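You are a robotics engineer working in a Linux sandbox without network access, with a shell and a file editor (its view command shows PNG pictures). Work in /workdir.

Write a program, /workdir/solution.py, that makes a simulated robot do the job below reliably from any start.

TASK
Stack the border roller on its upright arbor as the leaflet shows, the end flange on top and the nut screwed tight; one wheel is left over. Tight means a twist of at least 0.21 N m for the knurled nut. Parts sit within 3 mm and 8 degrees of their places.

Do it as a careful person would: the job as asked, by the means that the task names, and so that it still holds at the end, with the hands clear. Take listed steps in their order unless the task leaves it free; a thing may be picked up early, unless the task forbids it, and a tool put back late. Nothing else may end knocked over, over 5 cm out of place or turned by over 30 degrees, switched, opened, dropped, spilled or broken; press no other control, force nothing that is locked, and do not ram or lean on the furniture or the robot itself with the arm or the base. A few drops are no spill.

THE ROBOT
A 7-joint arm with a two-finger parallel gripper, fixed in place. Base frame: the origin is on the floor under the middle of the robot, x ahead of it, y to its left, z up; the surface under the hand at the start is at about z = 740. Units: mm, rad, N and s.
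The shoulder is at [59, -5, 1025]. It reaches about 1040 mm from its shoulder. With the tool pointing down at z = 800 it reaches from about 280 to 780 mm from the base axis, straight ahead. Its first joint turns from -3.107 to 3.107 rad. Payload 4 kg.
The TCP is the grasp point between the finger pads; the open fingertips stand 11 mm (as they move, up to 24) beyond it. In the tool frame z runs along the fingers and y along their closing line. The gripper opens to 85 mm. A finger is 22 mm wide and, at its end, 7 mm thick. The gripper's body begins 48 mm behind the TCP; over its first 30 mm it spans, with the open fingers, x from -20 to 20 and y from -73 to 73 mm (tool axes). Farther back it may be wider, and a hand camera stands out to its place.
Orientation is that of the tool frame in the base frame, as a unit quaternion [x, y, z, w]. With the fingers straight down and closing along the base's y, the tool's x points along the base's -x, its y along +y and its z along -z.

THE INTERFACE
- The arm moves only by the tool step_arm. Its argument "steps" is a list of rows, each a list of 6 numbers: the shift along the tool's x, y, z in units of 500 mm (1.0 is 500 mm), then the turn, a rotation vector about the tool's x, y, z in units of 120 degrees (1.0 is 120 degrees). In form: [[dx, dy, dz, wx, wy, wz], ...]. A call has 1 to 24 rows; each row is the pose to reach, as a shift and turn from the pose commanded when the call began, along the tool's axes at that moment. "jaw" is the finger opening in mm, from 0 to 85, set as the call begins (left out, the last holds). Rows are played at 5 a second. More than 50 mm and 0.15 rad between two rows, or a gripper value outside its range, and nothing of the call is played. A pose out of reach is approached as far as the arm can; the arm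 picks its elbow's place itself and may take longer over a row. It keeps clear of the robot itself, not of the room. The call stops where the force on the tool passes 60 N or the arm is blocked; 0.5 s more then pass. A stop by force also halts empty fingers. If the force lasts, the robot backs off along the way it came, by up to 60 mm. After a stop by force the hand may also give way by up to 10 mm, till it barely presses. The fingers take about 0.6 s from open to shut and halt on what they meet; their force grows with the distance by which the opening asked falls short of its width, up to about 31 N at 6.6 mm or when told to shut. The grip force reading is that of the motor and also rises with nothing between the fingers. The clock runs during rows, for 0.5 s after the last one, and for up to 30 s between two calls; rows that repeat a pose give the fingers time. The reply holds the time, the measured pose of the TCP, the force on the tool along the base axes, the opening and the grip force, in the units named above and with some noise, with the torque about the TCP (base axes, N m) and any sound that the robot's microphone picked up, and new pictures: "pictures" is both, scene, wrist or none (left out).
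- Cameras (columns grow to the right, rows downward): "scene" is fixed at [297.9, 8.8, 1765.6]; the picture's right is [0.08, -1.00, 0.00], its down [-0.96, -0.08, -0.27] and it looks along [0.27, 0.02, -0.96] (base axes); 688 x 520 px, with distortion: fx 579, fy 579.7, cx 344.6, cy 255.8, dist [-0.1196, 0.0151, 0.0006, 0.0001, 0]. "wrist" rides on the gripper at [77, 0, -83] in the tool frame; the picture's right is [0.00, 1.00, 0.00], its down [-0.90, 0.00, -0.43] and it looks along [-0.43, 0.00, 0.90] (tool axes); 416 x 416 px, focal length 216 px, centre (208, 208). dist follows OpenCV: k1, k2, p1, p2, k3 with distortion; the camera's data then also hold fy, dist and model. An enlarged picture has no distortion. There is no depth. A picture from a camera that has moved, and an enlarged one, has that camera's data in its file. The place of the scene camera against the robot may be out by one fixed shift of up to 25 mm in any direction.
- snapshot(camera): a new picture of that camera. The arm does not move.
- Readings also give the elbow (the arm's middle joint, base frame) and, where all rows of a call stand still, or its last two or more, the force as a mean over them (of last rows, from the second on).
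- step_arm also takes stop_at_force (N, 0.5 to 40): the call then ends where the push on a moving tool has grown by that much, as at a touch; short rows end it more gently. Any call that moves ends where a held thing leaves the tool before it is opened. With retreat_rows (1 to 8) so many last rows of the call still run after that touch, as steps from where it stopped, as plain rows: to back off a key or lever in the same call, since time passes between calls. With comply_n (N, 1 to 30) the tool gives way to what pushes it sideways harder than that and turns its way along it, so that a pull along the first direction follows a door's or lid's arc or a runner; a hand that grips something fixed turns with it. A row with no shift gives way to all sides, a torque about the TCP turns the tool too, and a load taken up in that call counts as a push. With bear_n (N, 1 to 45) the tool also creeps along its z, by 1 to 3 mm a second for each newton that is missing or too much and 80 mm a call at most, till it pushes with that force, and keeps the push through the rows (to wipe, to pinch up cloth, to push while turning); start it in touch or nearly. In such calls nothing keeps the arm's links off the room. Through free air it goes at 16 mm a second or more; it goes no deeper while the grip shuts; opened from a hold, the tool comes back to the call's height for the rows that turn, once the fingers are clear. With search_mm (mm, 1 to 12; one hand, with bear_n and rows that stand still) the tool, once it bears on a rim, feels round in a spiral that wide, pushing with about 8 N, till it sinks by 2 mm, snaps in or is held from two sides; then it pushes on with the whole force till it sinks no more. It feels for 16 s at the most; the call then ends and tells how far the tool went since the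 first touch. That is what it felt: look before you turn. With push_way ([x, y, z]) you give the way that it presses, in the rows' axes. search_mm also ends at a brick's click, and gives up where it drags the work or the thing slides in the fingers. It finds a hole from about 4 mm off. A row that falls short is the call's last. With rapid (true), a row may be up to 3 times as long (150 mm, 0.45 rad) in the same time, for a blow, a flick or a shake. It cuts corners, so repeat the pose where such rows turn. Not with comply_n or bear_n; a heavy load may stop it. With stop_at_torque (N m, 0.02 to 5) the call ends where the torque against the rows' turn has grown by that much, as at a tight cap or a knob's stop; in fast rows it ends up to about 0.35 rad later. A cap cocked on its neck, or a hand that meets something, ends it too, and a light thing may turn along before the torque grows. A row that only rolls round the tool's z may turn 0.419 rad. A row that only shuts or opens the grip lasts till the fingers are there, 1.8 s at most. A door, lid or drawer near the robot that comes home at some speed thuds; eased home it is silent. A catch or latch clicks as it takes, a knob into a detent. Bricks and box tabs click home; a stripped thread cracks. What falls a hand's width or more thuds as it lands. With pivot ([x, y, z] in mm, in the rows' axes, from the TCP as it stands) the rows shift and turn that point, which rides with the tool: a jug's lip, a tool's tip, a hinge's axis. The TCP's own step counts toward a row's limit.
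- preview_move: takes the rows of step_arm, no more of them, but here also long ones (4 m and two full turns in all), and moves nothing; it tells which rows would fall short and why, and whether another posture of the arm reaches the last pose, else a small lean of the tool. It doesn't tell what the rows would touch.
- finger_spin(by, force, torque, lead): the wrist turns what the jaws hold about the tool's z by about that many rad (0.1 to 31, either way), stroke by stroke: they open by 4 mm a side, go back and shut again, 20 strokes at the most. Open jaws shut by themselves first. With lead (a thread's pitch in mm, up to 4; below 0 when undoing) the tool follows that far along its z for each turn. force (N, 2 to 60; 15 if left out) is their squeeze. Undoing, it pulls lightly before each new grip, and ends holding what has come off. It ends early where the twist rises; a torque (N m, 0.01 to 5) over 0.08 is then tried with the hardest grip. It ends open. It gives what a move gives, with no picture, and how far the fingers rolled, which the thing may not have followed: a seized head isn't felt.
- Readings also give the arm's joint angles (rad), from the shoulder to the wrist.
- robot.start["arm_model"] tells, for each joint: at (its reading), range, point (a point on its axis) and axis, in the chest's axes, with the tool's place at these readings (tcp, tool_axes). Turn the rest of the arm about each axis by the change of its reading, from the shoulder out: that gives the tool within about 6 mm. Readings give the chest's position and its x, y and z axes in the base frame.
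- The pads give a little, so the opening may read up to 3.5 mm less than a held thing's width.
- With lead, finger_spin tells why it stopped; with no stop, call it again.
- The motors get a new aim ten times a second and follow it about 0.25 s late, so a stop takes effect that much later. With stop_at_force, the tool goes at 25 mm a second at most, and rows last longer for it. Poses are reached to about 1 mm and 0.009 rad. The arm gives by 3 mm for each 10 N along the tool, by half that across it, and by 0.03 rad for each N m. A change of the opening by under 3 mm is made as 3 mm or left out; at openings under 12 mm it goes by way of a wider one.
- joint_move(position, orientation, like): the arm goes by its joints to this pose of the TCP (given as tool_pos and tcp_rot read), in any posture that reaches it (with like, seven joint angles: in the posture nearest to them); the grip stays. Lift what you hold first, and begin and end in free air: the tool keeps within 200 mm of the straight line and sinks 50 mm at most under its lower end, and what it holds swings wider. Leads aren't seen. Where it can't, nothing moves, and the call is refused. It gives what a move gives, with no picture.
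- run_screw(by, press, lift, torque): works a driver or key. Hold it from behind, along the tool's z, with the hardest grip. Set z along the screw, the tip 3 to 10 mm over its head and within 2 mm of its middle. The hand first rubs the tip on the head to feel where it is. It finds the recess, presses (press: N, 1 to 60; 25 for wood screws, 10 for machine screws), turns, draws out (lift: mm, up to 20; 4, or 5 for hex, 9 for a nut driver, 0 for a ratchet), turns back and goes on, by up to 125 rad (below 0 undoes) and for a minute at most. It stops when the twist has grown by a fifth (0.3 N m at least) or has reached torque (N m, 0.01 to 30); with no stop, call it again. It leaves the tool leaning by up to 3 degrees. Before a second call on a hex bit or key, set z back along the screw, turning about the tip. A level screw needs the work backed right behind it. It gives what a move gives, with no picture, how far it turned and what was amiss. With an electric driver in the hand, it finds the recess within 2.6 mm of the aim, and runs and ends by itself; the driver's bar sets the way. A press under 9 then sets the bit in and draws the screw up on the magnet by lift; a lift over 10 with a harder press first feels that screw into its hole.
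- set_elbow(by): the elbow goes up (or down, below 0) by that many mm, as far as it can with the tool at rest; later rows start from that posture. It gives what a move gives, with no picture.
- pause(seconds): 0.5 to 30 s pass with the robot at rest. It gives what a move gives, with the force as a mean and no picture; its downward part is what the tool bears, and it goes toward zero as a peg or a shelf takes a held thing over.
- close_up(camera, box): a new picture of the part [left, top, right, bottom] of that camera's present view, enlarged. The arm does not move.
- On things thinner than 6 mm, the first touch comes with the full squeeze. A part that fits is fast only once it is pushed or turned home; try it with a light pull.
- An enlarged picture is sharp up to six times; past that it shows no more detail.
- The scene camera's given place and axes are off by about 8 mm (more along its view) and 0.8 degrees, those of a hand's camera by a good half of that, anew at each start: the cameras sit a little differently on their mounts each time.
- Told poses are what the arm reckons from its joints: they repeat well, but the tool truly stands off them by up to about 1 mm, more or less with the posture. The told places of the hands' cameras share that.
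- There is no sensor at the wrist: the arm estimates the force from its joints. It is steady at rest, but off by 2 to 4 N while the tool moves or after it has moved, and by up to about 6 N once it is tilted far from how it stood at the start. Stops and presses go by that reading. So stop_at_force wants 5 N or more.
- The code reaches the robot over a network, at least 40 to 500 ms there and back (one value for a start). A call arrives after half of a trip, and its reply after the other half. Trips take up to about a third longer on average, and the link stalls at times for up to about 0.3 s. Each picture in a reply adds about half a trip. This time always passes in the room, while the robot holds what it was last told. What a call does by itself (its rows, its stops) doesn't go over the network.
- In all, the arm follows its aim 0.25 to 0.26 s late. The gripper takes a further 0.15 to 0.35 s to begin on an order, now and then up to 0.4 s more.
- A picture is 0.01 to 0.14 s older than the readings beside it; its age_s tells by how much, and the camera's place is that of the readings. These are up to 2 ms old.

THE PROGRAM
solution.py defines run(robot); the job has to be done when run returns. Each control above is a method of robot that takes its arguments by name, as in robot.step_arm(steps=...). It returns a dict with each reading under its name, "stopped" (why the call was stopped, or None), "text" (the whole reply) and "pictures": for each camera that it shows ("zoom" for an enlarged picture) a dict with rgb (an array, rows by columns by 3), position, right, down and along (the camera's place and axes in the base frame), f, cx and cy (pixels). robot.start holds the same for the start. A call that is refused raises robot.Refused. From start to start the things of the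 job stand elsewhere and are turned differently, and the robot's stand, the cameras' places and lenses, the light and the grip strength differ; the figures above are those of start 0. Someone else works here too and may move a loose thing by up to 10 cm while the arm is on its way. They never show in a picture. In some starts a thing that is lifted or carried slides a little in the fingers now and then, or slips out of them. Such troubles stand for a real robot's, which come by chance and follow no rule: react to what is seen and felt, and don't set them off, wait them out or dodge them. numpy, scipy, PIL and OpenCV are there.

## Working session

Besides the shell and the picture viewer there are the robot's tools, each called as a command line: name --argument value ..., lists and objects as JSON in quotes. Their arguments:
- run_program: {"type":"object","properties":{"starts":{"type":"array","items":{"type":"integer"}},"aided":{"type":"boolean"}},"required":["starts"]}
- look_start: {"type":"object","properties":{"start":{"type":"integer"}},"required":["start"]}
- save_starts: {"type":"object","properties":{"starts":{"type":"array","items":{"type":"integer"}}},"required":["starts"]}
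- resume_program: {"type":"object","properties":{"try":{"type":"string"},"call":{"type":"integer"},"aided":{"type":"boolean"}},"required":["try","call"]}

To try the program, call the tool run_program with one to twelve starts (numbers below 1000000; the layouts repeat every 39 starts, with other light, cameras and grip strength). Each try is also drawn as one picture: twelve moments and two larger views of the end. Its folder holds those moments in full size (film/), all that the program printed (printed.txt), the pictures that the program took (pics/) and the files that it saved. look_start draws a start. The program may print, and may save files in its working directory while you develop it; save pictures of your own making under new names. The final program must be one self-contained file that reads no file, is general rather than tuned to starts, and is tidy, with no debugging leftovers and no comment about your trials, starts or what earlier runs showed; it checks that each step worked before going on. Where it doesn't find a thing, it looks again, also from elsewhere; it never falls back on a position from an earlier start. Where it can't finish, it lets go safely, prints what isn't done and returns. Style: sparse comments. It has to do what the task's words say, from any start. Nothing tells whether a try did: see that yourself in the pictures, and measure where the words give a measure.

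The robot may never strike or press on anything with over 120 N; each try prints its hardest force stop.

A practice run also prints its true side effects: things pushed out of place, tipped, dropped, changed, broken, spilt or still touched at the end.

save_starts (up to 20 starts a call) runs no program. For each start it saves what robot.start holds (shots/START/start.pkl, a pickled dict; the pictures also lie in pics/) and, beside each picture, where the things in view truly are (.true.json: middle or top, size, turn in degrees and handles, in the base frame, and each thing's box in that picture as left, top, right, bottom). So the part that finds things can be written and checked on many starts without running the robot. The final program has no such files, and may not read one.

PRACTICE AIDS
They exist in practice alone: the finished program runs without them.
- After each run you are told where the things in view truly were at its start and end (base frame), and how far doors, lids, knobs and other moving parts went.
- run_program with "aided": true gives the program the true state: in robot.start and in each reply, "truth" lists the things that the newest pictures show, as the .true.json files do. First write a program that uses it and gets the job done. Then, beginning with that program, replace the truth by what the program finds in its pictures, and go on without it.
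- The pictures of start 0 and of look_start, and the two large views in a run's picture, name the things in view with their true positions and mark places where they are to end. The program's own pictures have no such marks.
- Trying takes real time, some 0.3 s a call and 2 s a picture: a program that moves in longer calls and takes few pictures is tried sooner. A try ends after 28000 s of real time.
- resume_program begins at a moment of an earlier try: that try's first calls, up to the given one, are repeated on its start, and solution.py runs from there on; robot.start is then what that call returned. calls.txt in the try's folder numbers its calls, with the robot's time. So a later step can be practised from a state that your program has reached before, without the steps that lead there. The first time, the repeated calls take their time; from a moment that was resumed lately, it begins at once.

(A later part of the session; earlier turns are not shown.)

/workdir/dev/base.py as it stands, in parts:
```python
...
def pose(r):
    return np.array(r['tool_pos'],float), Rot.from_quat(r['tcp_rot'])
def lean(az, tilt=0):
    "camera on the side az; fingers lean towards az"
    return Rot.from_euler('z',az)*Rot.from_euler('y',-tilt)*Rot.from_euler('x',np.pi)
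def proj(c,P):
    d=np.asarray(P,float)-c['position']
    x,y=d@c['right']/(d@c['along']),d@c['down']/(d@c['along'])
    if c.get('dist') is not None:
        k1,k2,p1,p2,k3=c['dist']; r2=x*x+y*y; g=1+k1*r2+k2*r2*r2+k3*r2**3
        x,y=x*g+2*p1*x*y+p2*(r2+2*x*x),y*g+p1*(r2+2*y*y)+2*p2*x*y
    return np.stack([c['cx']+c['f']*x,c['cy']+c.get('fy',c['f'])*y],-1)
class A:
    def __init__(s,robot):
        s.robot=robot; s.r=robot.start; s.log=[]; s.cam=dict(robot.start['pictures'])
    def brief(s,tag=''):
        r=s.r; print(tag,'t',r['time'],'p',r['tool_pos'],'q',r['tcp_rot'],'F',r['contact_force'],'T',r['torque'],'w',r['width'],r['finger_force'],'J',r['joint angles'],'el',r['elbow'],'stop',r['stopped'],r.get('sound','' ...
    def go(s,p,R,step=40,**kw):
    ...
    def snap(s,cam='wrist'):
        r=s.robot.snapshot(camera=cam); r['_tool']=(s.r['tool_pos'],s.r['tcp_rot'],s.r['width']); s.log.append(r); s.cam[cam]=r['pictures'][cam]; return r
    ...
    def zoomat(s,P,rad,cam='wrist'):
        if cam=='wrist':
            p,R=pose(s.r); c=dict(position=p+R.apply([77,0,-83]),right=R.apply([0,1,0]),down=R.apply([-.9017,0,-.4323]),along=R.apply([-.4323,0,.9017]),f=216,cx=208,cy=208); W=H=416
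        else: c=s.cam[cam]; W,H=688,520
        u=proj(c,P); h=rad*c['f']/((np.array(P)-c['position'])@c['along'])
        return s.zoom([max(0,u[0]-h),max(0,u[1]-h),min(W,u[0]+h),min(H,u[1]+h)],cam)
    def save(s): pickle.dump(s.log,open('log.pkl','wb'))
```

```bash
cd /workdir; cat > dev/tile.py <<'E'
import sys,cv2,numpy as np
def tile(ims,cols,out='/workdir/dev/v.jpg',h=None):
    ims=[cv2.imread(i) if isinstance(i,str) else i for i in ims]
    if h: ims=[cv2.resize(i,(int(i.shape[1]*h/i.shape[0]),h),interpolation=cv2.INTER_AREA if i.shape[0]>h else cv2.INTER_CUBIC) for i in ims]
    H=max(i.shape[0] for i in ims);W=max(i.shape[1] for i in ims)
    rows=(len(ims)+cols-1)//cols
    o=np.zeros((rows*H,cols*W,3),np.uint8)
    for k,i in enumerate(ims):
        if i.ndim==2: i=np.dstack([i]*3)
        o[k//cols*H:k//cols*H+i.shape[0],k%cols*W:k%cols*W+i.shape[1]]=i
    cv2.imwrite(out,o)
if __name__=='__main__':
    tile(sys.argv[3:],int(sys.argv[1]),h=int(sys.argv[2]) or None)
E
cat > dev/grid.py <<'E'
import sys; sys.path.insert(0,'dev')
from base import *; from tile import tile; import cv2
L=pickle.load(open('runs/005_start28/log.pkl','rb'))
Z=[r for r in L if 'zoom' in r['pictures']]
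ims=[]
for k,r in enumerate(Z[1:]):
    c=r['pictures']['zoom']; p=np.array(r['_tool'][0]); R=Rot.from_quat(r['_tool'][1])
    ax=0 if k==0 else 1
    rng=(-140,140,-240,40) if k<2 else (-80,80,-90,40)
    s=(800/(rng[1]-rng[0])) if k<2 else 3.5
    u,z=np.meshgrid(np.arange(rng[0],rng[1],1/s),np.arange(rng[2],rng[3],1/s))
    P=np.zeros(u.shape+(3,)); P[...,ax]=u; P[...,2]=z
    m=proj(c,p+R.apply(P.reshape(-1,3))).reshape(u.shape+(2,)).astype('f4')
    im=cv2.remap(c['rgb'][:,:,::-1],m[...,0],m[...,1],cv2.INTER_CUBIC)
    im=(255*(im/255.)**0.6).astype('u1')
    for g in range(-240,141,20):
        x=int((g-rng[0])*s); y=int((g-rng[2])*s)
        cv2.line(im,(x,0),(x,im.shape[0]),(0,255,0) if g else (0,0,255),1); cv2.line(im,(0,y),(im.shape[1],y),(0,255,0) if g else (0,0,255),1)
        cv2.putText(im,str(g),(x+2,12),0,0.4,(255,0,0)); cv2.putText(im,str(g),(2,y-2),0,0.4,(255,0,0))
    ims.append(im)
tile(ims[:2],2); tile(ims[2:],2,'dev/v2.jpg')
E
python3 dev/grid.py
```

```text
(no output)
```

View /workdir/dev/v.jpg

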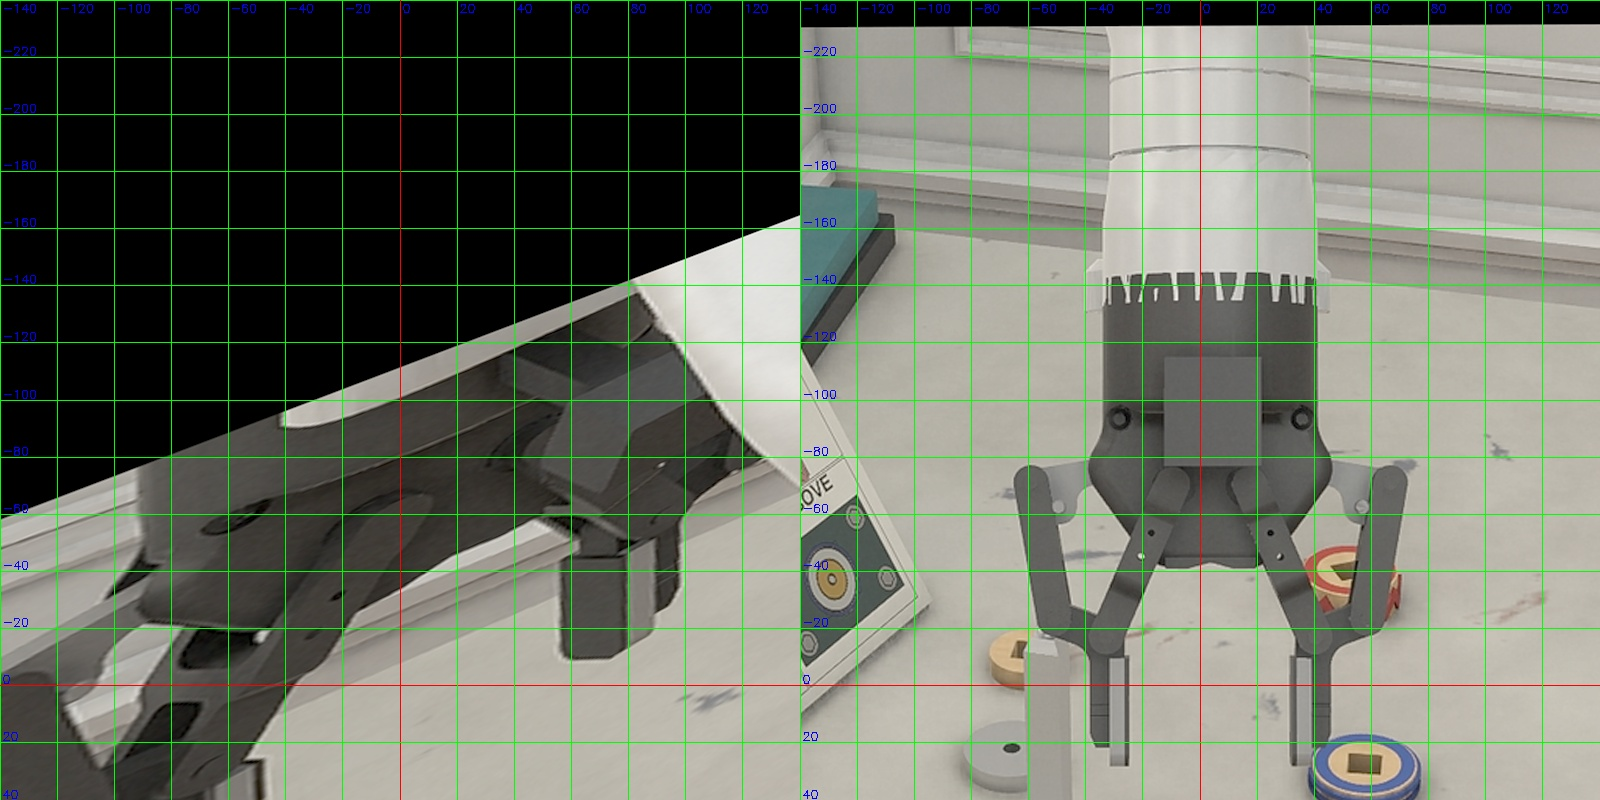

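View /workdir/dev/v2.jpg

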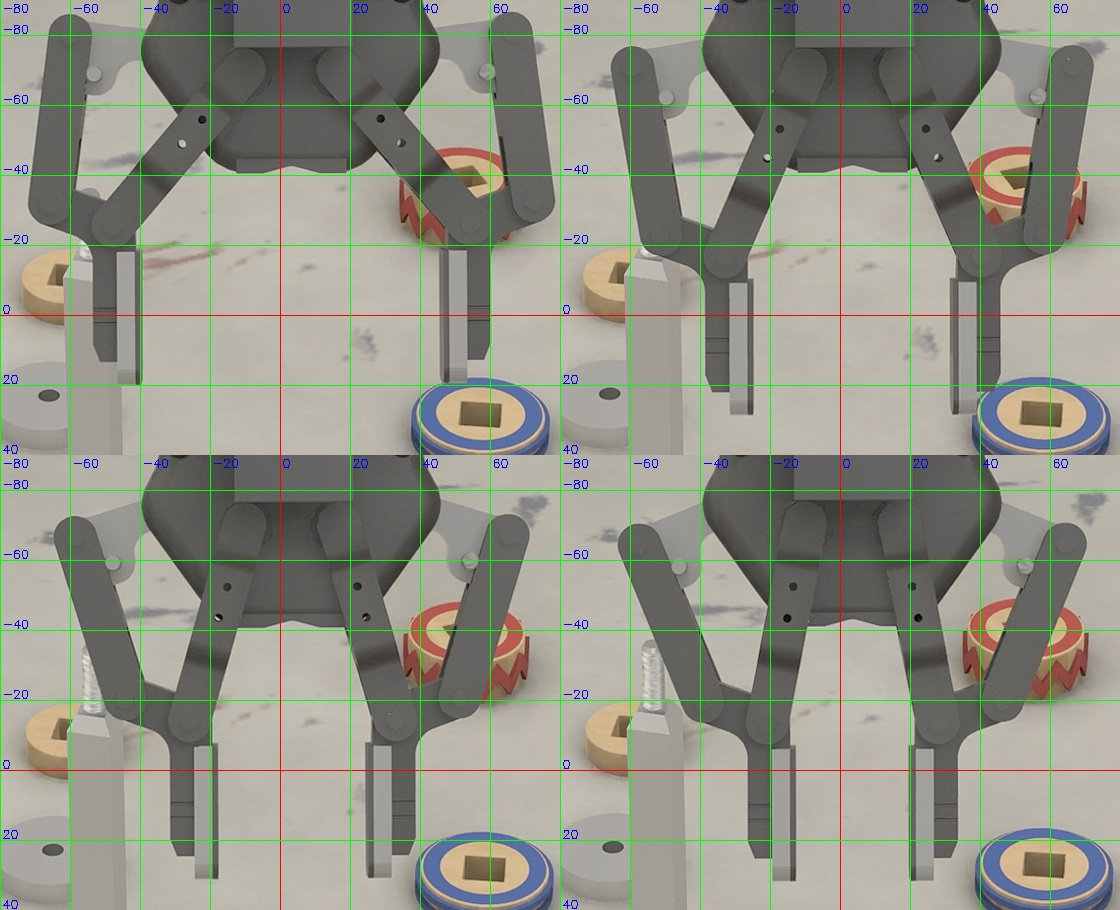

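```bash
cd /workdir; cat >> dev/base.py <<'E'
    def jm(s,p,R,like=None):
        if like is None: like=s.kin.best(p,R)
        try: s.r=s.robot.joint_move(position=[float(x) for x in p],orientation=[float(x) for x in R.as_quat()],like=[float(x) for x in like])
        except s.robot.Refused as e: print('REFUSED',e)
        s.brief('jm '+str(np.round(p,1))+str(np.round(like,2)))

class Kin:
    def __init__(s,start):
        m=start['arm_model']; s.at=np.array(m['at']); s.lim=np.array(m['range'])
        B=np.array(start['chest axes']).T; o=np.array(start['chest position'])
        s.pt=np.array(m['point'])@B.T+o; s.ax=np.array(m['axis'])@B.T; s.ax/=np.linalg.norm(s.ax,axis=1)[:,None]
        s.tcp=B@np.array(m['tcp'])+o; s.R=Rot.from_matrix(B@np.array(m['tool_axes']).T).as_matrix()
    def fk(s,q):
        Rs=Rot.from_rotvec(s.ax*(np.asarray(q)-s.at)[:,None]).as_matrix()
        R=np.eye(3);t=np.zeros(3);P=[];Ax=[]
        for i in range(7):
            P.append(R@s.pt[i]+t);Ax.append(R@s.ax[i])
            t=t+R@(s.pt[i]-Rs[i]@s.pt[i]);R=R@Rs[i]
        return R@s.tcp+t,R@s.R,np.array(P),np.array(Ax)
    def ik(s,p,R,q,pull=0.0):
        q=np.array(q,float);R=R.as_matrix()
        for it in range(80):
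            p0,R0,P,Ax=s.fk(q)
            e=np.r_[(p-p0)/300,Rot.from_matrix(R@R0.T).as_rotvec()]
            J=np.vstack([np.cross(Ax,p0-P).T/300,Ax.T])
            Ji=J.T@np.linalg.inv(J@J.T+1e-3*np.eye(6))
            g=-pull*q*np.array([0,0,1,0,.15,0,.1])*(it<50)
            dq=Ji@e+g-Ji@(J@g)
            q=np.clip(q+dq*min(1,.4/max(abs(dq).max(),1e-9)),s.lim[:,0]+.03,s.lim[:,1]-.03)
            if abs(dq).max()<1e-4: break
        return q,np.linalg.norm(e)
    def best(s,p,R):
        out=[]
        for j5,j6,j7 in [(0,1,0),(0,-1,0),(0,1,2),(0,1,-2),(1.5,1,-1.5),(-1.5,1,1.5)]:
            q,e=s.ik(np.array(p,float),R,[np.arctan2(p[1],p[0]-60),.6,0,1.3,j5,j6,j7],.5)
            out.append((e*1000+q[2]**2+.15*q[4]**2+.1*q[6]**2,q))
        return min(out,key=lambda x:x[0])[1]
E
sed -i "s/s.log=\[\]; s.cam/s.kin=Kin(robot.start); s.log=[]; s.cam/" dev/base.py
cat dev/base.py - > solution.py <<'E'
def run(robot):
    a=A(robot)
    C=a.cam['scene']['position']
    p=np.array([480,150,1020.])
    y=-(C-p-[0,0,90]); y/=np.linalg.norm(y); z=np.array([0,0,-1.]); z-=y*(z@y); z/=np.linalg.norm(z)
    R=Rot.from_matrix(np.c_[np.cross(y,z),y,z])
    a.jm(p,R); a.go(p,R,jaw=56)
    a.snap('scene'); a.zoomat(p+R.apply([0,0,-90]),150,'scene')
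    a.zoomat(p+R.apply([60,0,-90]),70,'scene')
    a.go(p,R,jaw=85)
    ax=np.array([572,-60,0.])
    for az,t,z,back in [(0,0,1000,40),(0,.8,1000,0),(0,1.0,960,90),(.7,1.0,960,90),(-.7,1.0,960,90),(0,1.1,900,120)]:
        p=ax+[-back*np.cos(az),-back*np.sin(az),z]
        a.jm(p,lean(az,t)); a.snap(); a.zoomat(ax+[0,0,860],110)
    a.save()
E
python3 - <<'E'
import sys; sys.path.insert(0,'/workdir/dev')
from base import *
d=pickle.load(open('/workdir/shots/28/start.pkl','rb'))
k=Kin(d)
c=d['pictures']['scene']
for z in (746,): 
    import cv2
    for u in [(315,314),(315,243)]:
        n=cv2.undistortPoints(np.array([[u]],float),np.array([[c['f'],0,c['cx']],[0,c['fy'],c['cy']],[0,0,1]]),c['dist'])[0,0]
        v=c['along']+n[0]*c['right']+n[1]*c['down']
        for z in (760,930): print(u,c['position']+v*(z-c['position'][2])/v[2])
for p,R in [([570,-60,1000],lean(0)),([570,-60,1000],lean(0,.8)),([570,-60,760],lean(0,.8)),([380,0,760],lean(0,.8)),([380,0,760],lean(1.2,.8)),([780,420,760],lean(.5,.8)),([780,420,760],lean(-.3,.8))]:
    q=k.best(p,R); print(p,q.round(2),k.fk(q)[0].round(1),k.fk(q)[2][3].round())
E
```

```text
(315, 314) [592.87660874 -17.23082394 760.        ]
(315, 314) [529.45421619 178.92924262 930.        ]
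(315, 243) [ 670.59478256 -276.99511243  760.        ]
(315, 243) [591.48852302 -28.41347768 930.        ]
[570, -60, 1000] [-0.12  0.52 -0.    1.31  0.    1.31  0.12] [ 570.  -60. 1000.] [ 267.  -31. 1390.]
[570, -60, 1000] [-0.74  0.23 -0.62  2.17  0.12 -0.01  0.07] [ 570.  -60. 1000.] [ 123.  -67. 1435.]
[570, -60, 760] [-0.22  0.89 -0.01  2.36  0.18 -0.9   0.04] [570. -60. 760.] [ 379.  -76. 1288.]
[380, 0, 760] [-0.09  1.42 -0.15  2.5   3.02  2.01 -3.02] [545.8 -26.5 765. ] [ 473.  -43. 1090.]
[380, 0, 760] [-0.66  0.89  0.08  2.29  1.86 -0.85  0.07] [3.8e+02 1.0e-01 7.6e+02] [ 316. -204. 1290.]
[780, 420, 760] [ 0.56  1.16  0.04  1.18 -0.02  0.   -0.03] [780. 420. 760.] [ 390.  199. 1194.]
[780, 420, 760] [ 0.8   1.39  0.17  0.59  0.71  0.89 -1.48] [780. 420. 760.] [ 352.  294. 1099.]
```

```bash
cd /workdir; sed -i 's/ax=np.array(\[572,-60,0.\])/ax=np.array([592,-22,0.])/; s/\[(0,0,1000,40),(0,.8,1000,0),(0,1.0,960,90),(.7,1.0,960,90),(-.7,1.0,960,90),(0,1.1,900,120)\]/[(0,0,1000,0),(0,.8,1000,0),(0,.8,970,30),(.9,1.1,970,60),(-.9,1.1,970,60),(1.3,1.3,960,80)]/' solution.py; tail -8 solution.py
```

```text
    a.snap('scene'); a.zoomat(p+R.apply([0,0,-90]),150,'scene')
    a.zoomat(p+R.apply([60,0,-90]),70,'scene')
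    a.go(p,R,jaw=85)
    ax=np.array([592,-22,0.])
    for az,t,z,back in [(0,0,1000,0),(0,.8,1000,0),(0,.8,970,30),(.9,1.1,970,60),(-.9,1.1,970,60),(1.3,1.3,960,80)]:
        p=ax+[-back*np.cos(az),-back*np.sin(az),z]
        a.jm(p,lean(az,t)); a.snap(); a.zoomat(ax+[0,0,860],110)
    a.save()
```

run_program --starts '[28]'

```text
start 28: the program ran to its end; ended at 64 s after 24 calls; force stops 0; side effects: none; picture: runs/006_start28/film.png
truly, at the start (base frame, mm): stripe wheel middle [482.0, -195.0, 746.0], turned -172.0 degrees; zigzag wheel middle [724.0, 218.0, 751.0], turned -72.0 degrees; spacer wheel middle [672.0, -252.0, 746.0], turned -175.0 degrees; diamond wheel middle [436.0, 38.0, 755.0], turned -60.0 degrees; spacer wheel middle [607.0, 252.0, 746.0], turned -22.0 degrees; zigzag wheel middle [521.0, -355.0, 751.0], turned -55.0 degrees; stripe wheel middle [644.0, 70.0, 746.0], turned 105.0 degrees; end flange middle [656.0, -168.0, 745.0], turned -113.0 degrees; knurled nut middle [680.0, -81.0, 747.0], turned -89.0 degrees
truly, at the end (base frame, mm): stripe wheel middle [482.0, -195.0, 746.0], turned -172.0 degrees; zigzag wheel middle [724.0, 218.0, 751.0], turned -72.0 degrees; spacer wheel middle [672.0, -252.0, 746.0], turned -175.0 degrees; diamond wheel middle [436.0, 38.0, 755.0], turned -60.0 degrees; spacer wheel middle [607.0, 252.0, 746.0], turned -22.0 degrees; zigzag wheel middle [521.0, -355.0, 751.0], turned -55.0 degrees; stripe wheel middle [644.0, 70.0, 746.0], turned 105.0 degrees; end flange middle [656.0, -168.0, 745.0], turned -113.0 degrees; knurled nut middle [680.0, -81.0, 747.0], turned -89.0 degrees; leaflet middle [887.0, -117.0, 873.0], turned -105.0 degrees; dot wheel middle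 [560.0, 175.0, 751.0], turned -85.0 degrees
jm [ 480.  150. 1020.][-0.04  0.42 -0.04  1.56 -0.52  1.34  0.41] t 8.8 p [480.2, 150.3, 1020.2] q [0.958, 0.117, -0.033, -0.261] F [-1.3, 2.0, -0.5] T [-0.13, -0.19, -0.13] w 85.3 0.0 J [-0.051, 0.415, -0.063, 1.559, -0.506, 1.335, 0.396] el [229.1, -14.0, 1410.1] stop None 
[ 480.  150. 1020.] t 10.3 p [479.3, 149.6, 1020.1] q [0.956, 0.12, -0.033, -0.265] F [-0.4, 2.1, -0.3] T [-0.24, -0.05, -0.07] w 55.9 0.1 J [-0.058, 0.419, -0.065, 1.559, -0.51, 1.342, 0.408] el [230.1, -15.0, 1409.0] stop None 
[ 480.  150. 1020.] t 13.2 p [480.7, 149.7, 1020.0] q [0.958, 0.116, -0.032, -0.261] F [-0.8, 2.0, 0.1] T [-0.17, -0.24, -0.1] w 85.3 0.0 J [-0.051, 0.417, -0.063, 1.559, -0.506, 1.335, 0.396] el [229.0, -14.1, 1410.0] stop None 
jm [ 592.  -22. 1000.][-0.04  0.57 -0.    1.23  0.    1.35  0.04] t 15.7 p [592.0, -22.6, 998.9] q [1.0, 0.0, -0.002, -0.001] F [0.6, 1.1, -0.5] T [-0.1, -0.08, 0.08] w 85.3 0.0 J [-0.045, 0.571, 0.0, 1.227, 0.0, 1.349, 0.045] el [286.9, -16.0, 1378.9] stop None 
jm [ 592.  -22. 1000.][-0.26  0.22 -0.22  2.14  0.04 -0.01  0.02] t 21.6 p [592.2, -22.3, 999.9] q [0.921, 0.0, 0.388, -0.001] F [-0.2, 0.2, 0.1] T [0.02, -0.17, 0.14] w 85.3 0.0 J [-0.267, 0.22, -0.225, 2.133, 0.005, -0.003, 0.061] el [146.0, -29.1, 1435.9] stop None 
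jm [562. -22. 970.][-0.16  0.22 -0.09  2.27  0.25 -0.15 -0.19] t 24.2 p [561.7, -22.6, 970.6] q [0.92, 0.0, 0.391, -0.002] F [0.1, -0.2, 1.0] T [0.1, 0.03, 0.15] w 85.3 0.0 J [-0.187, 0.22, -0.117, 2.272, 0.239, -0.155, -0.171] el [148.0, -21.9, 1436.0] stop None 
jm [554.7 -69.  970. ][-0.66  0.63  0.09  1.89  1.87 -1.27 -0.65] t 30.8 p [554.8, -68.8, 969.8] q [0.768, 0.37, 0.472, -0.227] F [-0.6, -0.4, -1.8] T [0.42, -0.24, 0.1] w 85.3 0.0 J [-0.66, 0.627, 0.093, 1.894, 1.869, -1.271, -0.651] el [251.9, -156.0, 1365.1] stop None 
jm [554.7  25.  970. ][ 0.59  0.59 -0.08  1.98 -1.79 -1.2   0.62] t 47.6 p [554.8, 25.4, 969.9] q [0.768, -0.371, 0.47, 0.226] F [2.9, 1.0, 2.4] T [0.17, 0.2, -0.14] w 85.3 0.0 J [0.581, 0.59, -0.08, 1.981, -1.794, -1.201, 0.618] el [258.0, 124.0, 1375.0] stop None 
jm [570.6 -99.1 960. ][-0.64  0.98  0.18  1.35  1.99 -1.79 -0.67] t 62.8 p [570.7, -98.9, 960.3] q [0.636, 0.482, 0.48, -0.365] F [-1.6, 0.2, -2.7] T [0.49, -0.14, -0.29] w 85.3 0.0 J [-0.641, 0.981, 0.173, 1.349, 1.995, -1.787, -0.674] el [337.9, -214.1, 1258.2] stop None
```

```bash
cd /workdir; sed -i 's/005_start28/006_start28/; s/enumerate(Z\[1:\])/enumerate(Z[:2])/; s/ax=0 if k==0 else 1/ax=0/; s/rng=(-140,140,-240,40) if k<2/rng=(-140,140,-240,40) if k<1 else (-10,130,-160,-20) if k<2/; s/; tile(ims\[2:\].*//' dev/grid.py; python3 dev/grid.py; cp dev/v.jpg dev/v2.jpg; python3 dev/tile.py 4 416 $(ls runs/006_start28/pics/*.png | tail -12)
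```

```text
(no output)
```

View /workdir/dev/v2.jpg

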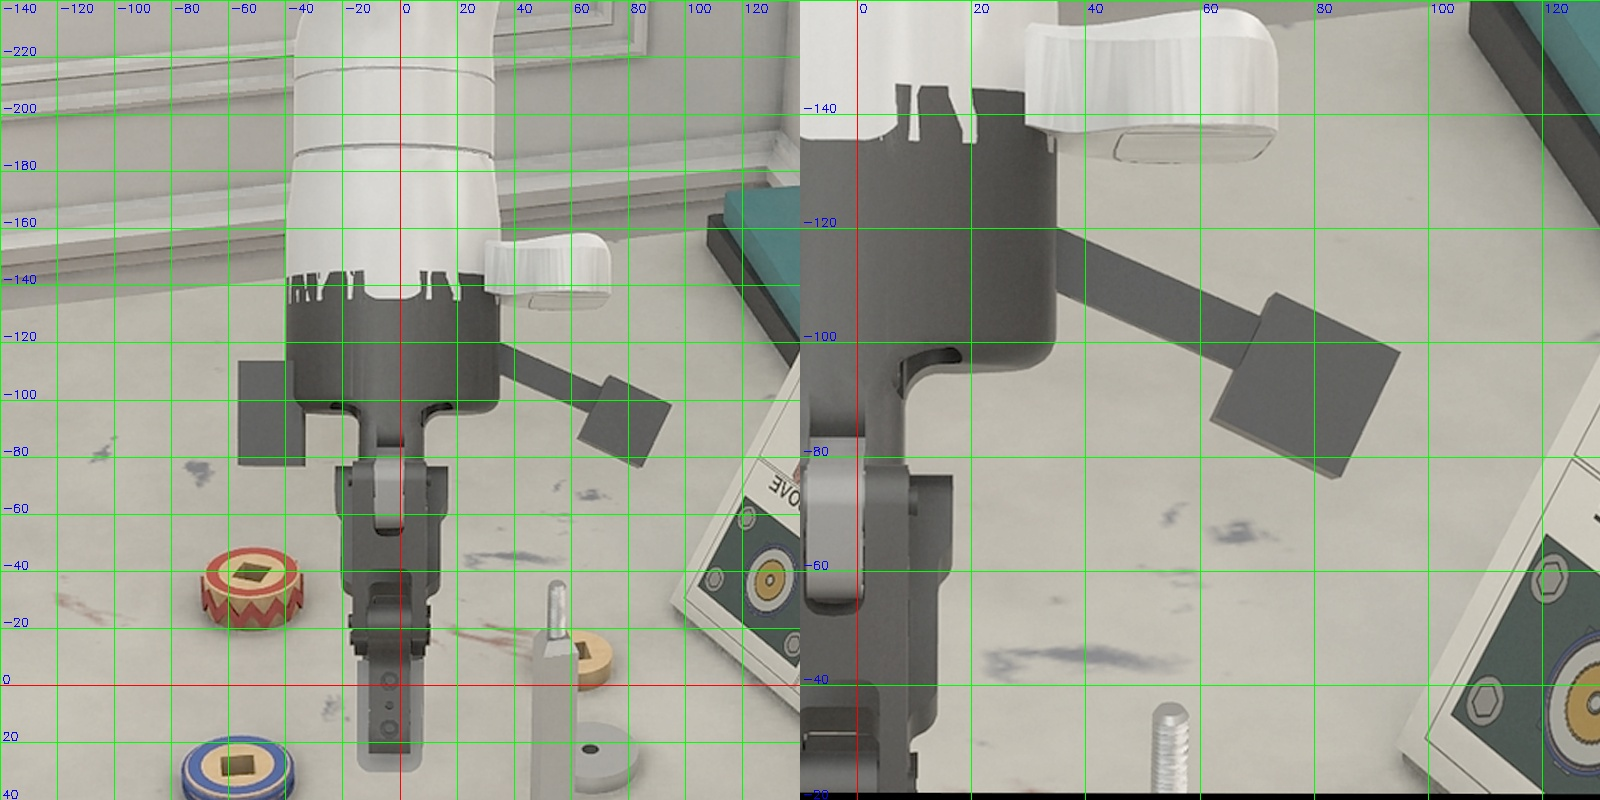

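View /workdir/dev/v.jpg

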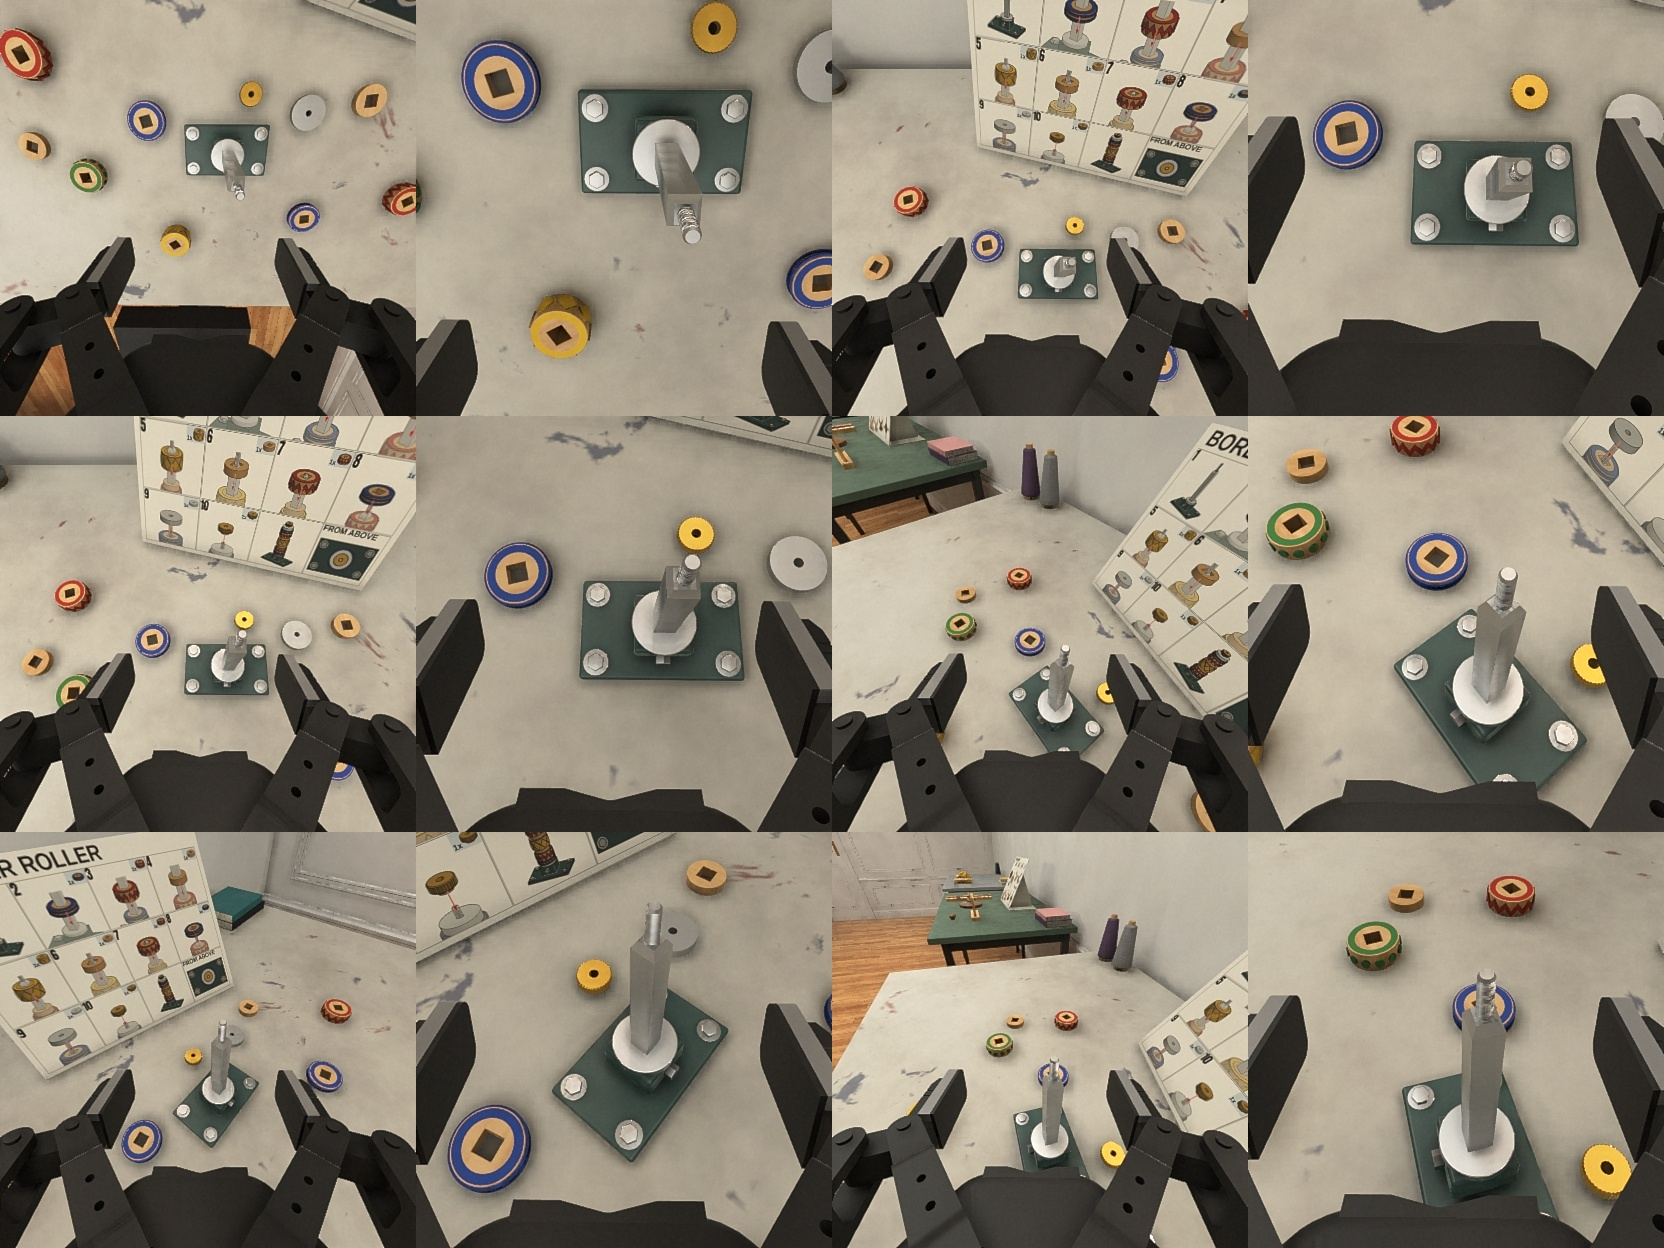

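```bash
cd /workdir; python3 - <<'E'
import sys; sys.path.insert(0,'dev')
from base import *; from tile import tile; import cv2
for s in range(40):
    c=pickle.load(open(f'shots/{s}/start.pkl','rb'))
    w=c['pictures']['wrist']; p,R=pose(c)
    if s%8==0 or 'dist' in w: print(s,list(w.keys()),R.inv().apply(w['position']-p).round(1),R.inv().apply(w['along']).round(3),c['joint angles'])
L=pickle.load(open('runs/006_start28/log.pkl','rb'))
Z=[r['pictures']['zoom'] for r in L if 'zoom' in r['pictures']][2:]
ims=[]
for c in Z:
    x,y=np.meshgrid(np.arange(-75,75,.3),np.arange(-75,75,.3))
    m=proj(c,np.stack([592-y,-28-x,748+0*x],-1)).astype('f4')
    im=cv2.remap(c['rgb'][:,:,::-1],m[...,0],m[...,1],cv2.INTER_CUBIC)
    for g in range(-60,61,20):
        k=int((g+75)/.3); cv2.line(im,(k,0),(k,500),(0,255,0)); cv2.line(im,(0,k),(500,k),(0,255,0))
    ims.append(im)
tile(ims,3)
E
```

```text
0 ['position', 'right', 'down', 'along', 'f', 'cx', 'cy', 'age_s', 'rgb'] [ 77.3  -0.7 -83.3] [-0.432 -0.001  0.902] [-0.236, 0.035, 0.412, 1.326, -0.014, 1.782, -2.499]
8 ['position', 'right', 'down', 'along', 'f', 'cx', 'cy', 'age_s', 'rgb'] [ 76.9   0.5 -83.6] [-0.43  -0.     0.903] [-0.782, 0.532, -1.457, 1.372, 0.532, 1.686, 2.552]
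16 ['position', 'right', 'down', 'along', 'f', 'cx', 'cy', 'age_s', 'rgb'] [ 77.4  -0.8 -83.7] [-0.429  0.001  0.903] [-2.246, -0.459, -1.285, 1.538, -0.445, 1.724, -2.222]
24 ['position', 'right', 'down', 'along', 'f', 'cx', 'cy', 'age_s', 'rgb'] [ 76.5  -0.9 -83.4] [-0.43  -0.     0.903] [-0.269, 0.227, 0.36, 1.246, -0.08, 1.682, -2.531]
32 ['position', 'right', 'down', 'along', 'f', 'cx', 'cy', 'age_s', 'rgb'] [ 76.3   0.  -83.4] [-0.431  0.     0.902] [0.031, 0.271, -0.527, 1.11, 0.14, 1.794, 2.628]
```

View /workdir/dev/v.jpg

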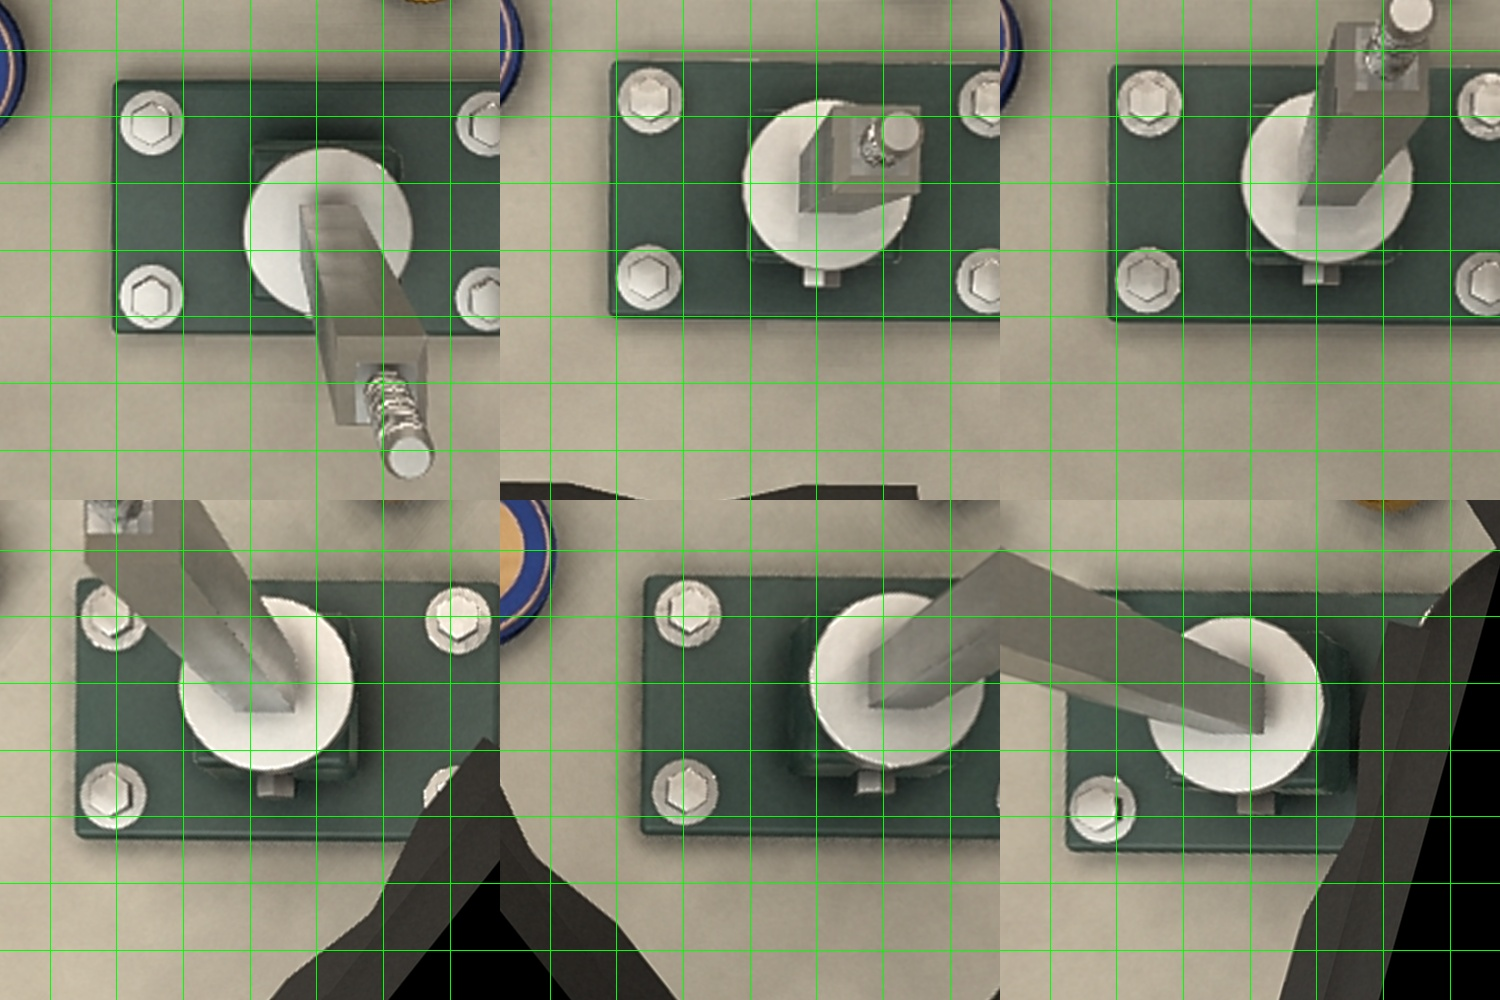

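```bash
cd /workdir; cat > dev/meas.py <<'E'
import sys; sys.path.insert(0,'dev')
from base import *; from tile import tile; import cv2
from scipy.optimize import least_squares
L=pickle.load(open('runs/006_start28/log.pkl','rb'))
for r in L:
    c=r['pictures'].get('wrist')
    if c is not None:
        p=np.array(r['_tool'][0]);R=Rot.from_quat(r['_tool'][1])
        print(R.inv().apply(c['position']-p).round(2),R.inv().apply(c['along']).round(4),R.inv().apply(c['right']).round(4), list(r.keys()))
Z=[r['pictures']['zoom'] for r in L if 'zoom' in r['pictures']][2:]
def rect(k,u,v): return proj(Z[k],np.array([592-((v%500)*.3-75),-28-((u%500)*.3-75),748.]))
obs=[]
for k,name,u,v in [(0,'w1',151.5,123),(0,'w2',151,297),(1,'w1',650,101.5),(1,'w2',648.5,277.5),(2,'w1',1149,103),(2,'w2',1148,279),(3,'w2',113,795),(3,'w3',458,620),(4,'w1',688,613.5),(4,'w2',686,791.5),(5,'w2',1102.5,809),
  (0,'col',328,233),(1,'col',827,184),(2,'col',1327,177),(3,'col',266,683),(4,'col',897,679),(5,'col',1237,705),(0,'tip',408.5,457),(1,'tip',900,131),(2,'tip',1411,11),
  (0,'sq1',337,336),(1,'sq2',832,193),(2,'sq2',1335,113),(0,'sq2',335,424),(0,'sq3',427,336),(1,'sq1',832,106),(1,'sq3',920,106),(1,'sq4',920,193),(2,'sq1',1336,23),(3,'sq2',85,565),(5,'sq1',1003,548),
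  (0,'b1',300,205),(1,'b2',799,211),(2,'b2',1298,205),(3,'b4',294,712),(4,'b2',869,708),(5,'b4',1264,734),(5,'b3',1264,676),(1,'b1',799,157),(4,'b1',869,654)]:
    obs.append((k,name,rect(k,u,v)))
for k,u,v in [(3,1507-1248,573-416),(4,654-416,908-832),(5,1486-1248,975-832)]: obs.append((k,'tip',np.array([u,v])))
obs=[o for o in obs if o[1]!='w3' and o[1] not in('sq4','b3')]
names=sorted(set(o[1] for o in obs))
def cam(c,x):
    M=np.c_[c['right'],c['down'],c['along']]; d=dict(c); d['position']=c['position']+M@x[:3]; M=M@Rot.from_rotvec(x[3:6]).as_matrix()
    d['right'],d['down'],d['along']=M.T; return d
def res(x):
    P=dict(zip(names,x[6:].reshape(-1,3)))
    return np.concatenate([proj(cam(Z[k],x),P[n])-u for k,n,u in obs]+[x[:3]/5,x[3:6]/.01])
x0=np.r_[np.zeros(6),np.tile([592,-40,800.],len(names))]
s=least_squares(res,x0,loss='soft_l1'); print(s.x[:3],np.degrees(s.x[3:6]))
for n,p in zip(names,s.x[6:].reshape(-1,3)): print(n,p.round(1))
print(res(s.x).round(1))
E
python3 dev/meas.py
```

```text
[ 76.76  -1.17 -84.01] [-0.4292  0.0014  0.9031] [ 4.0e-04  1.0e+00 -1.4e-03] ['stopped', 'text', 'taken', 'pictures', '_tool']
[ 77.58  -1.11 -82.72] [-4.300e-01 -2.000e-04  9.029e-01] [-8.e-04  1.e+00 -2.e-04] ['stopped', 'text', 'taken', 'pictures', '_tool']
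[ 77.54  -1.12 -82.38] [-4.326e-01  3.000e-04  9.016e-01] [-5.e-04  1.e+00 -5.e-04] ['stopped', 'text', 'taken', 'pictures', '_tool']
[ 7.747e+01 -4.000e-02 -8.207e+01] [-0.4313 -0.0014  0.9022] [-1.1e-03  1.0e+00  9.0e-04] ['stopped', 'text', 'taken', 'pictures', '_tool']
[ 77.17  -0.93 -83.18] [-4.311e-01 -4.000e-04  9.023e-01] [-4.e-04  1.e+00  3.e-04] ['stopped', 'text', 'taken', 'pictures', '_tool']
[ 77.18   0.7  -82.21] [-0.4287 -0.0014  0.9035] [-5.0e-04  1.0e+00  1.4e-03] ['stopped', 'text', 'taken', 'pictures', '_tool']
[  0.52072096   4.56336826 -11.89177559] [-0.79999475  0.02784723  0.01700395]
b1 [604.8 -42.7 777.1]
b2 [589.2 -42.  780.2]
b4 [590.  -57.1 774.2]
col [597.3 -50.5 777.7]
sq1 [609.2 -43.9 869.2]
sq2 [589.5 -41.3 895.2]
sq3 [605.5 -57.9 895.4]
tip [597.7 -49.4 927.8]
w1 [624.5   1.8 748.4]
w2 [570.3   2.1 747.8]
[ -0.    0.4  -0.2  -0.2   0.1  -0.5   0.4  -0.4   0.5   0.3   0.6   0.6
   0.4   0.   -0.6   0.2  -0.4   0.3  -0.6  -0.5  -0.3  -0.2   0.5  -0.1
   0.6   0.3   0.7   0.5  -0.6   0.4  -0.6  -0.8   0.2  -0.3  -0.2   0.
   0.3   1.3   0.2 -22.4  -0.2  -0.3   0.3   1.7  -0.1  -0.   -0.1  -0.
   0.4  -1.1   0.1  -0.    0.4   7.9   0.5  -0.4  -6.4  -1.    0.    0.3
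  -0.1   0.5   0.4   0.2   0.1  -0.1  -0.9  -0.1  -0.1   0.1   0.7   0.1
  -1.1   0.2   1.4   0.6  -1.1   0.   -0.6  -1.3   0.1   0.9  -2.4  -1.4
   0.    0. ]
```

```bash
cd /workdir; cat dev/base.py - > solution.py <<'E'
def run(robot):
    a=A(robot)
    def show(tag):
        r=a.r; p,R=pose(r); c=r['pictures'].get('wrist')
        s='%s t=%.1f p %s rot %s F %s'%(tag,r['time'],p,np.degrees((R*Rref.inv()).as_rotvec()).round(2),r['contact_force'])
        if c is not None:
            M=Rot.from_matrix(np.c_[c['right'],c['down'],c['along']]); 
            Rt=M*Rot.from_matrix(np.c_[[0,1,0],[-.9021,0,-.4315],[-.4315,0,.9021]]).inv()
            s+=' cam %s tcp(cam) %s rot(cam) %s'%(c['position'],(c['position']-Rt.apply([77,0,-83])).round(2),np.degrees((Rt*Rref.inv()).as_rotvec()).round(2))
        print(s)
    Rref=lean(0,.87)
    a.jm([590,-50,1000],Rref)
    for i in range(3):
        a.r=robot.step_arm(steps=[[0]*6]*2,pictures='wrist'); show('zero')
    for i in range(2):
        a.r=robot.pause(seconds=1); a.r['pictures']=robot.snapshot(camera='wrist')['pictures']; show('pause')
    for i in range(5):
        a.r=robot.step_arm(steps=[[0,.3/500,0,0,0,0]],pictures='wrist'); show('y.3')
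    for i in range(4):
        d=Rref.inv().apply([0,0,-10.])/500
        a.r=robot.step_arm(steps=[list(d*k/4)+[0,0,0] for k in (1,2,3,4)],pictures='wrist'); show('z-10')
    for i in range(3):
        d=Rref.inv().apply([0,0,10.])/500
        a.r=robot.step_arm(steps=[list(d*k/4)+[0,0,0] for k in (1,2,3,4,4,4)],pictures='wrist',stop_at_force=8); show('z+10')
    for i in range(3):
        a.r=robot.step_arm(steps=[[0,0,0,0,0,.002]],pictures='wrist'); show('rot')
    print(a.r['text'])
    print(robot.preview_move(steps=[[0,0,.1,0,0,0],[0,0,1,0,0,0]])['text'])
E
```

```text
(no output)
```

run_program --starts '[28]' --aided true

```text
start 28: the program ran to its end; ended at 39 s after 24 calls; force stops 0; side effects: none; picture: runs/007_start28/film.png
truly, at the start (base frame, mm): stripe wheel middle [482.0, -195.0, 746.0], turned -172.0 degrees; zigzag wheel middle [724.0, 218.0, 751.0], turned -72.0 degrees; spacer wheel middle [672.0, -252.0, 746.0], turned -175.0 degrees; diamond wheel middle [436.0, 38.0, 755.0], turned -60.0 degrees; spacer wheel middle [607.0, 252.0, 746.0], turned -22.0 degrees; zigzag wheel middle [521.0, -355.0, 751.0], turned -55.0 degrees; stripe wheel middle [644.0, 70.0, 746.0], turned 105.0 degrees; end flange middle [656.0, -168.0, 745.0], turned -113.0 degrees; knurled nut middle [680.0, -81.0, 747.0], turned -89.0 degrees
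truly, at the end (base frame, mm): stripe wheel middle [482.0, -195.0, 746.0], turned -172.0 degrees; zigzag wheel middle [724.0, 218.0, 751.0], turned -72.0 degrees; spacer wheel middle [672.0, -252.0, 746.0], turned -175.0 degrees; diamond wheel middle [436.0, 38.0, 755.0], turned -60.0 degrees; spacer wheel middle [607.0, 252.0, 746.0], turned -22.0 degrees; zigzag wheel middle [521.0, -355.0, 751.0], turned -55.0 degrees; stripe wheel middle [644.0, 70.0, 746.0], turned 105.0 degrees; end flange middle [656.0, -168.0, 745.0], turned -113.0 degrees; knurled nut middle [680.0, -81.0, 747.0], turned -89.0 degrees; dot wheel middle [560.0, 175.0, 751.0], turned -85.0 degrees; leaflet middle [887.0, -117.0, 873.0], turned -105.0 degrees
m) [ 590.77  -50.32 1000.42] rot(cam) [ 0.01  0.01 -0.19]
y.3 t=19.7 p [ 590.3  -51.1 1000.1] rot [-0.01  0.05 -0.26] F [-0.6, 0.3, -0.1] cam [ 577.   -50.2 1112.8] tcp(cam) [ 590.77  -50.23 1000.42] rot(cam) [ 0.01  0.01 -0.18]
y.3 t=20.9 p [ 590.3  -51.1 1000.1] rot [-0.01  0.05 -0.26] F [-0.6, 0.3, -0.2] cam [ 577.   -50.2 1112.8] tcp(cam) [ 590.77  -50.23 1000.42] rot(cam) [ 0.01  0.01 -0.18]
z-10 t=22.7 p [590.  -51.6 989.4] rot [-0.01  0.05 -0.26] F [-1.4, 0.3, -0.3] cam [ 577.   -50.9 1102.4] tcp(cam) [590.67 -50.88 990.01] rot(cam) [ 0.03  0.06 -0.17]
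z-10 t=24.4 p [590.  -51.5 980.6] rot [-0.01  0.05 -0.26] F [0.3, 0.3, 1.1] cam [ 576.9  -50.8 1093. ] tcp(cam) [590.68 -50.83 980.63] rot(cam) [ 0.01  0.   -0.21]
z-10 t=26.2 p [589.8 -51.4 970.5] rot [-0.11  0.05 -0.3 ] F [0.5, -0.3, -0.3] cam [ 576.5  -50.4 1083.2] tcp(cam) [590.31 -50.47 970.83] rot(cam) [-0.01 -0.01 -0.21]
z-10 t=28.0 p [590.2 -51.3 960.5] rot [-0.01  0.05 -0.26] F [-1.3, 1.2, 0.0] cam [ 576.9  -50.2 1073.1] tcp(cam) [590.69 -50.24 960.73] rot(cam) [ 0.   -0.   -0.22]
z+10 t=30.1 p [590.1 -51.8 970.1] rot [-0.11  0.05 -0.3 ] F [-0.6, 0.4, 0.3] cam [ 576.9  -50.9 1082.6] tcp(cam) [590.73 -50.97 970.23] rot(cam) [-0.01 -0.02 -0.21]
z+10 t=32.3 p [590.1 -51.1 980.2] rot [-0.11  0.05 -0.3 ] F [0.2, -0.7, -0.1] cam [ 576.9  -50.5 1093. ] tcp(cam) [590.68 -50.57 980.62] rot(cam) [-0.01  0.01 -0.19]
z+10 t=34.5 p [589.7 -51.1 990.1] rot [-0.01  0.05 -0.26] F [1.1, -0.2, -0.3] cam [ 576.4  -50.6 1102.7] tcp(cam) [590.19 -50.67 990.33] rot(cam) [-0.01  0.   -0.18]
rot t=35.6 p [589.7 -51.1 989.9] rot [-0.01  0.05 -0.26] F [1.0, 0.0, -0.5] cam [ 576.3  -50.6 1102.6] tcp(cam) [590.06 -50.66 990.22] rot(cam) [-0.01  0.02 -0.19]
rot t=37.0 p [589.8 -51.2 990.1] rot [ 0.46  0.15 -0.17] F [0.3, 0.6, 0.0] cam [ 576.7  -51.4 1102.8] tcp(cam) [590.23 -50.46 990.4 ] rot(cam) [ 0.49  0.13 -0.14]
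rot t=38.1 p [590.  -51.7 990.4] rot [ 0.46  0.15 -0.17] F [0.5, 0.4, -0.1] cam [ 577.   -52.1 1102.6] tcp(cam) [590.52 -51.18 990.2 ] rot(cam) [ 0.49  0.14 -0.16]
time: 38.1
tool_pos: [590.0, -51.7, 990.4]
tcp_rot: [0.907, -0.003, 0.42, -0.003]
contact_force: [0.5, 0.4, -0.1]
torque: [-0.03, -0.01, 0.17]
width: 85.3
finger_force: 0.0
joint angles: [-0.307, 0.246, -0.15, 2.211, 0.543, -0.197, -0.41]
elbow: [154.9, -36.0, 1433.0]
joints allow a turn about the tool's z of: [4.712, -4.363]
chest position: [-0.0, -0.1, 1024.7]
chest axes: [[1.0, 0.0, 0.0], [0.0, 1.0, 0.0], [0.0, 0.0, 1.0]]
every row is in reach
```

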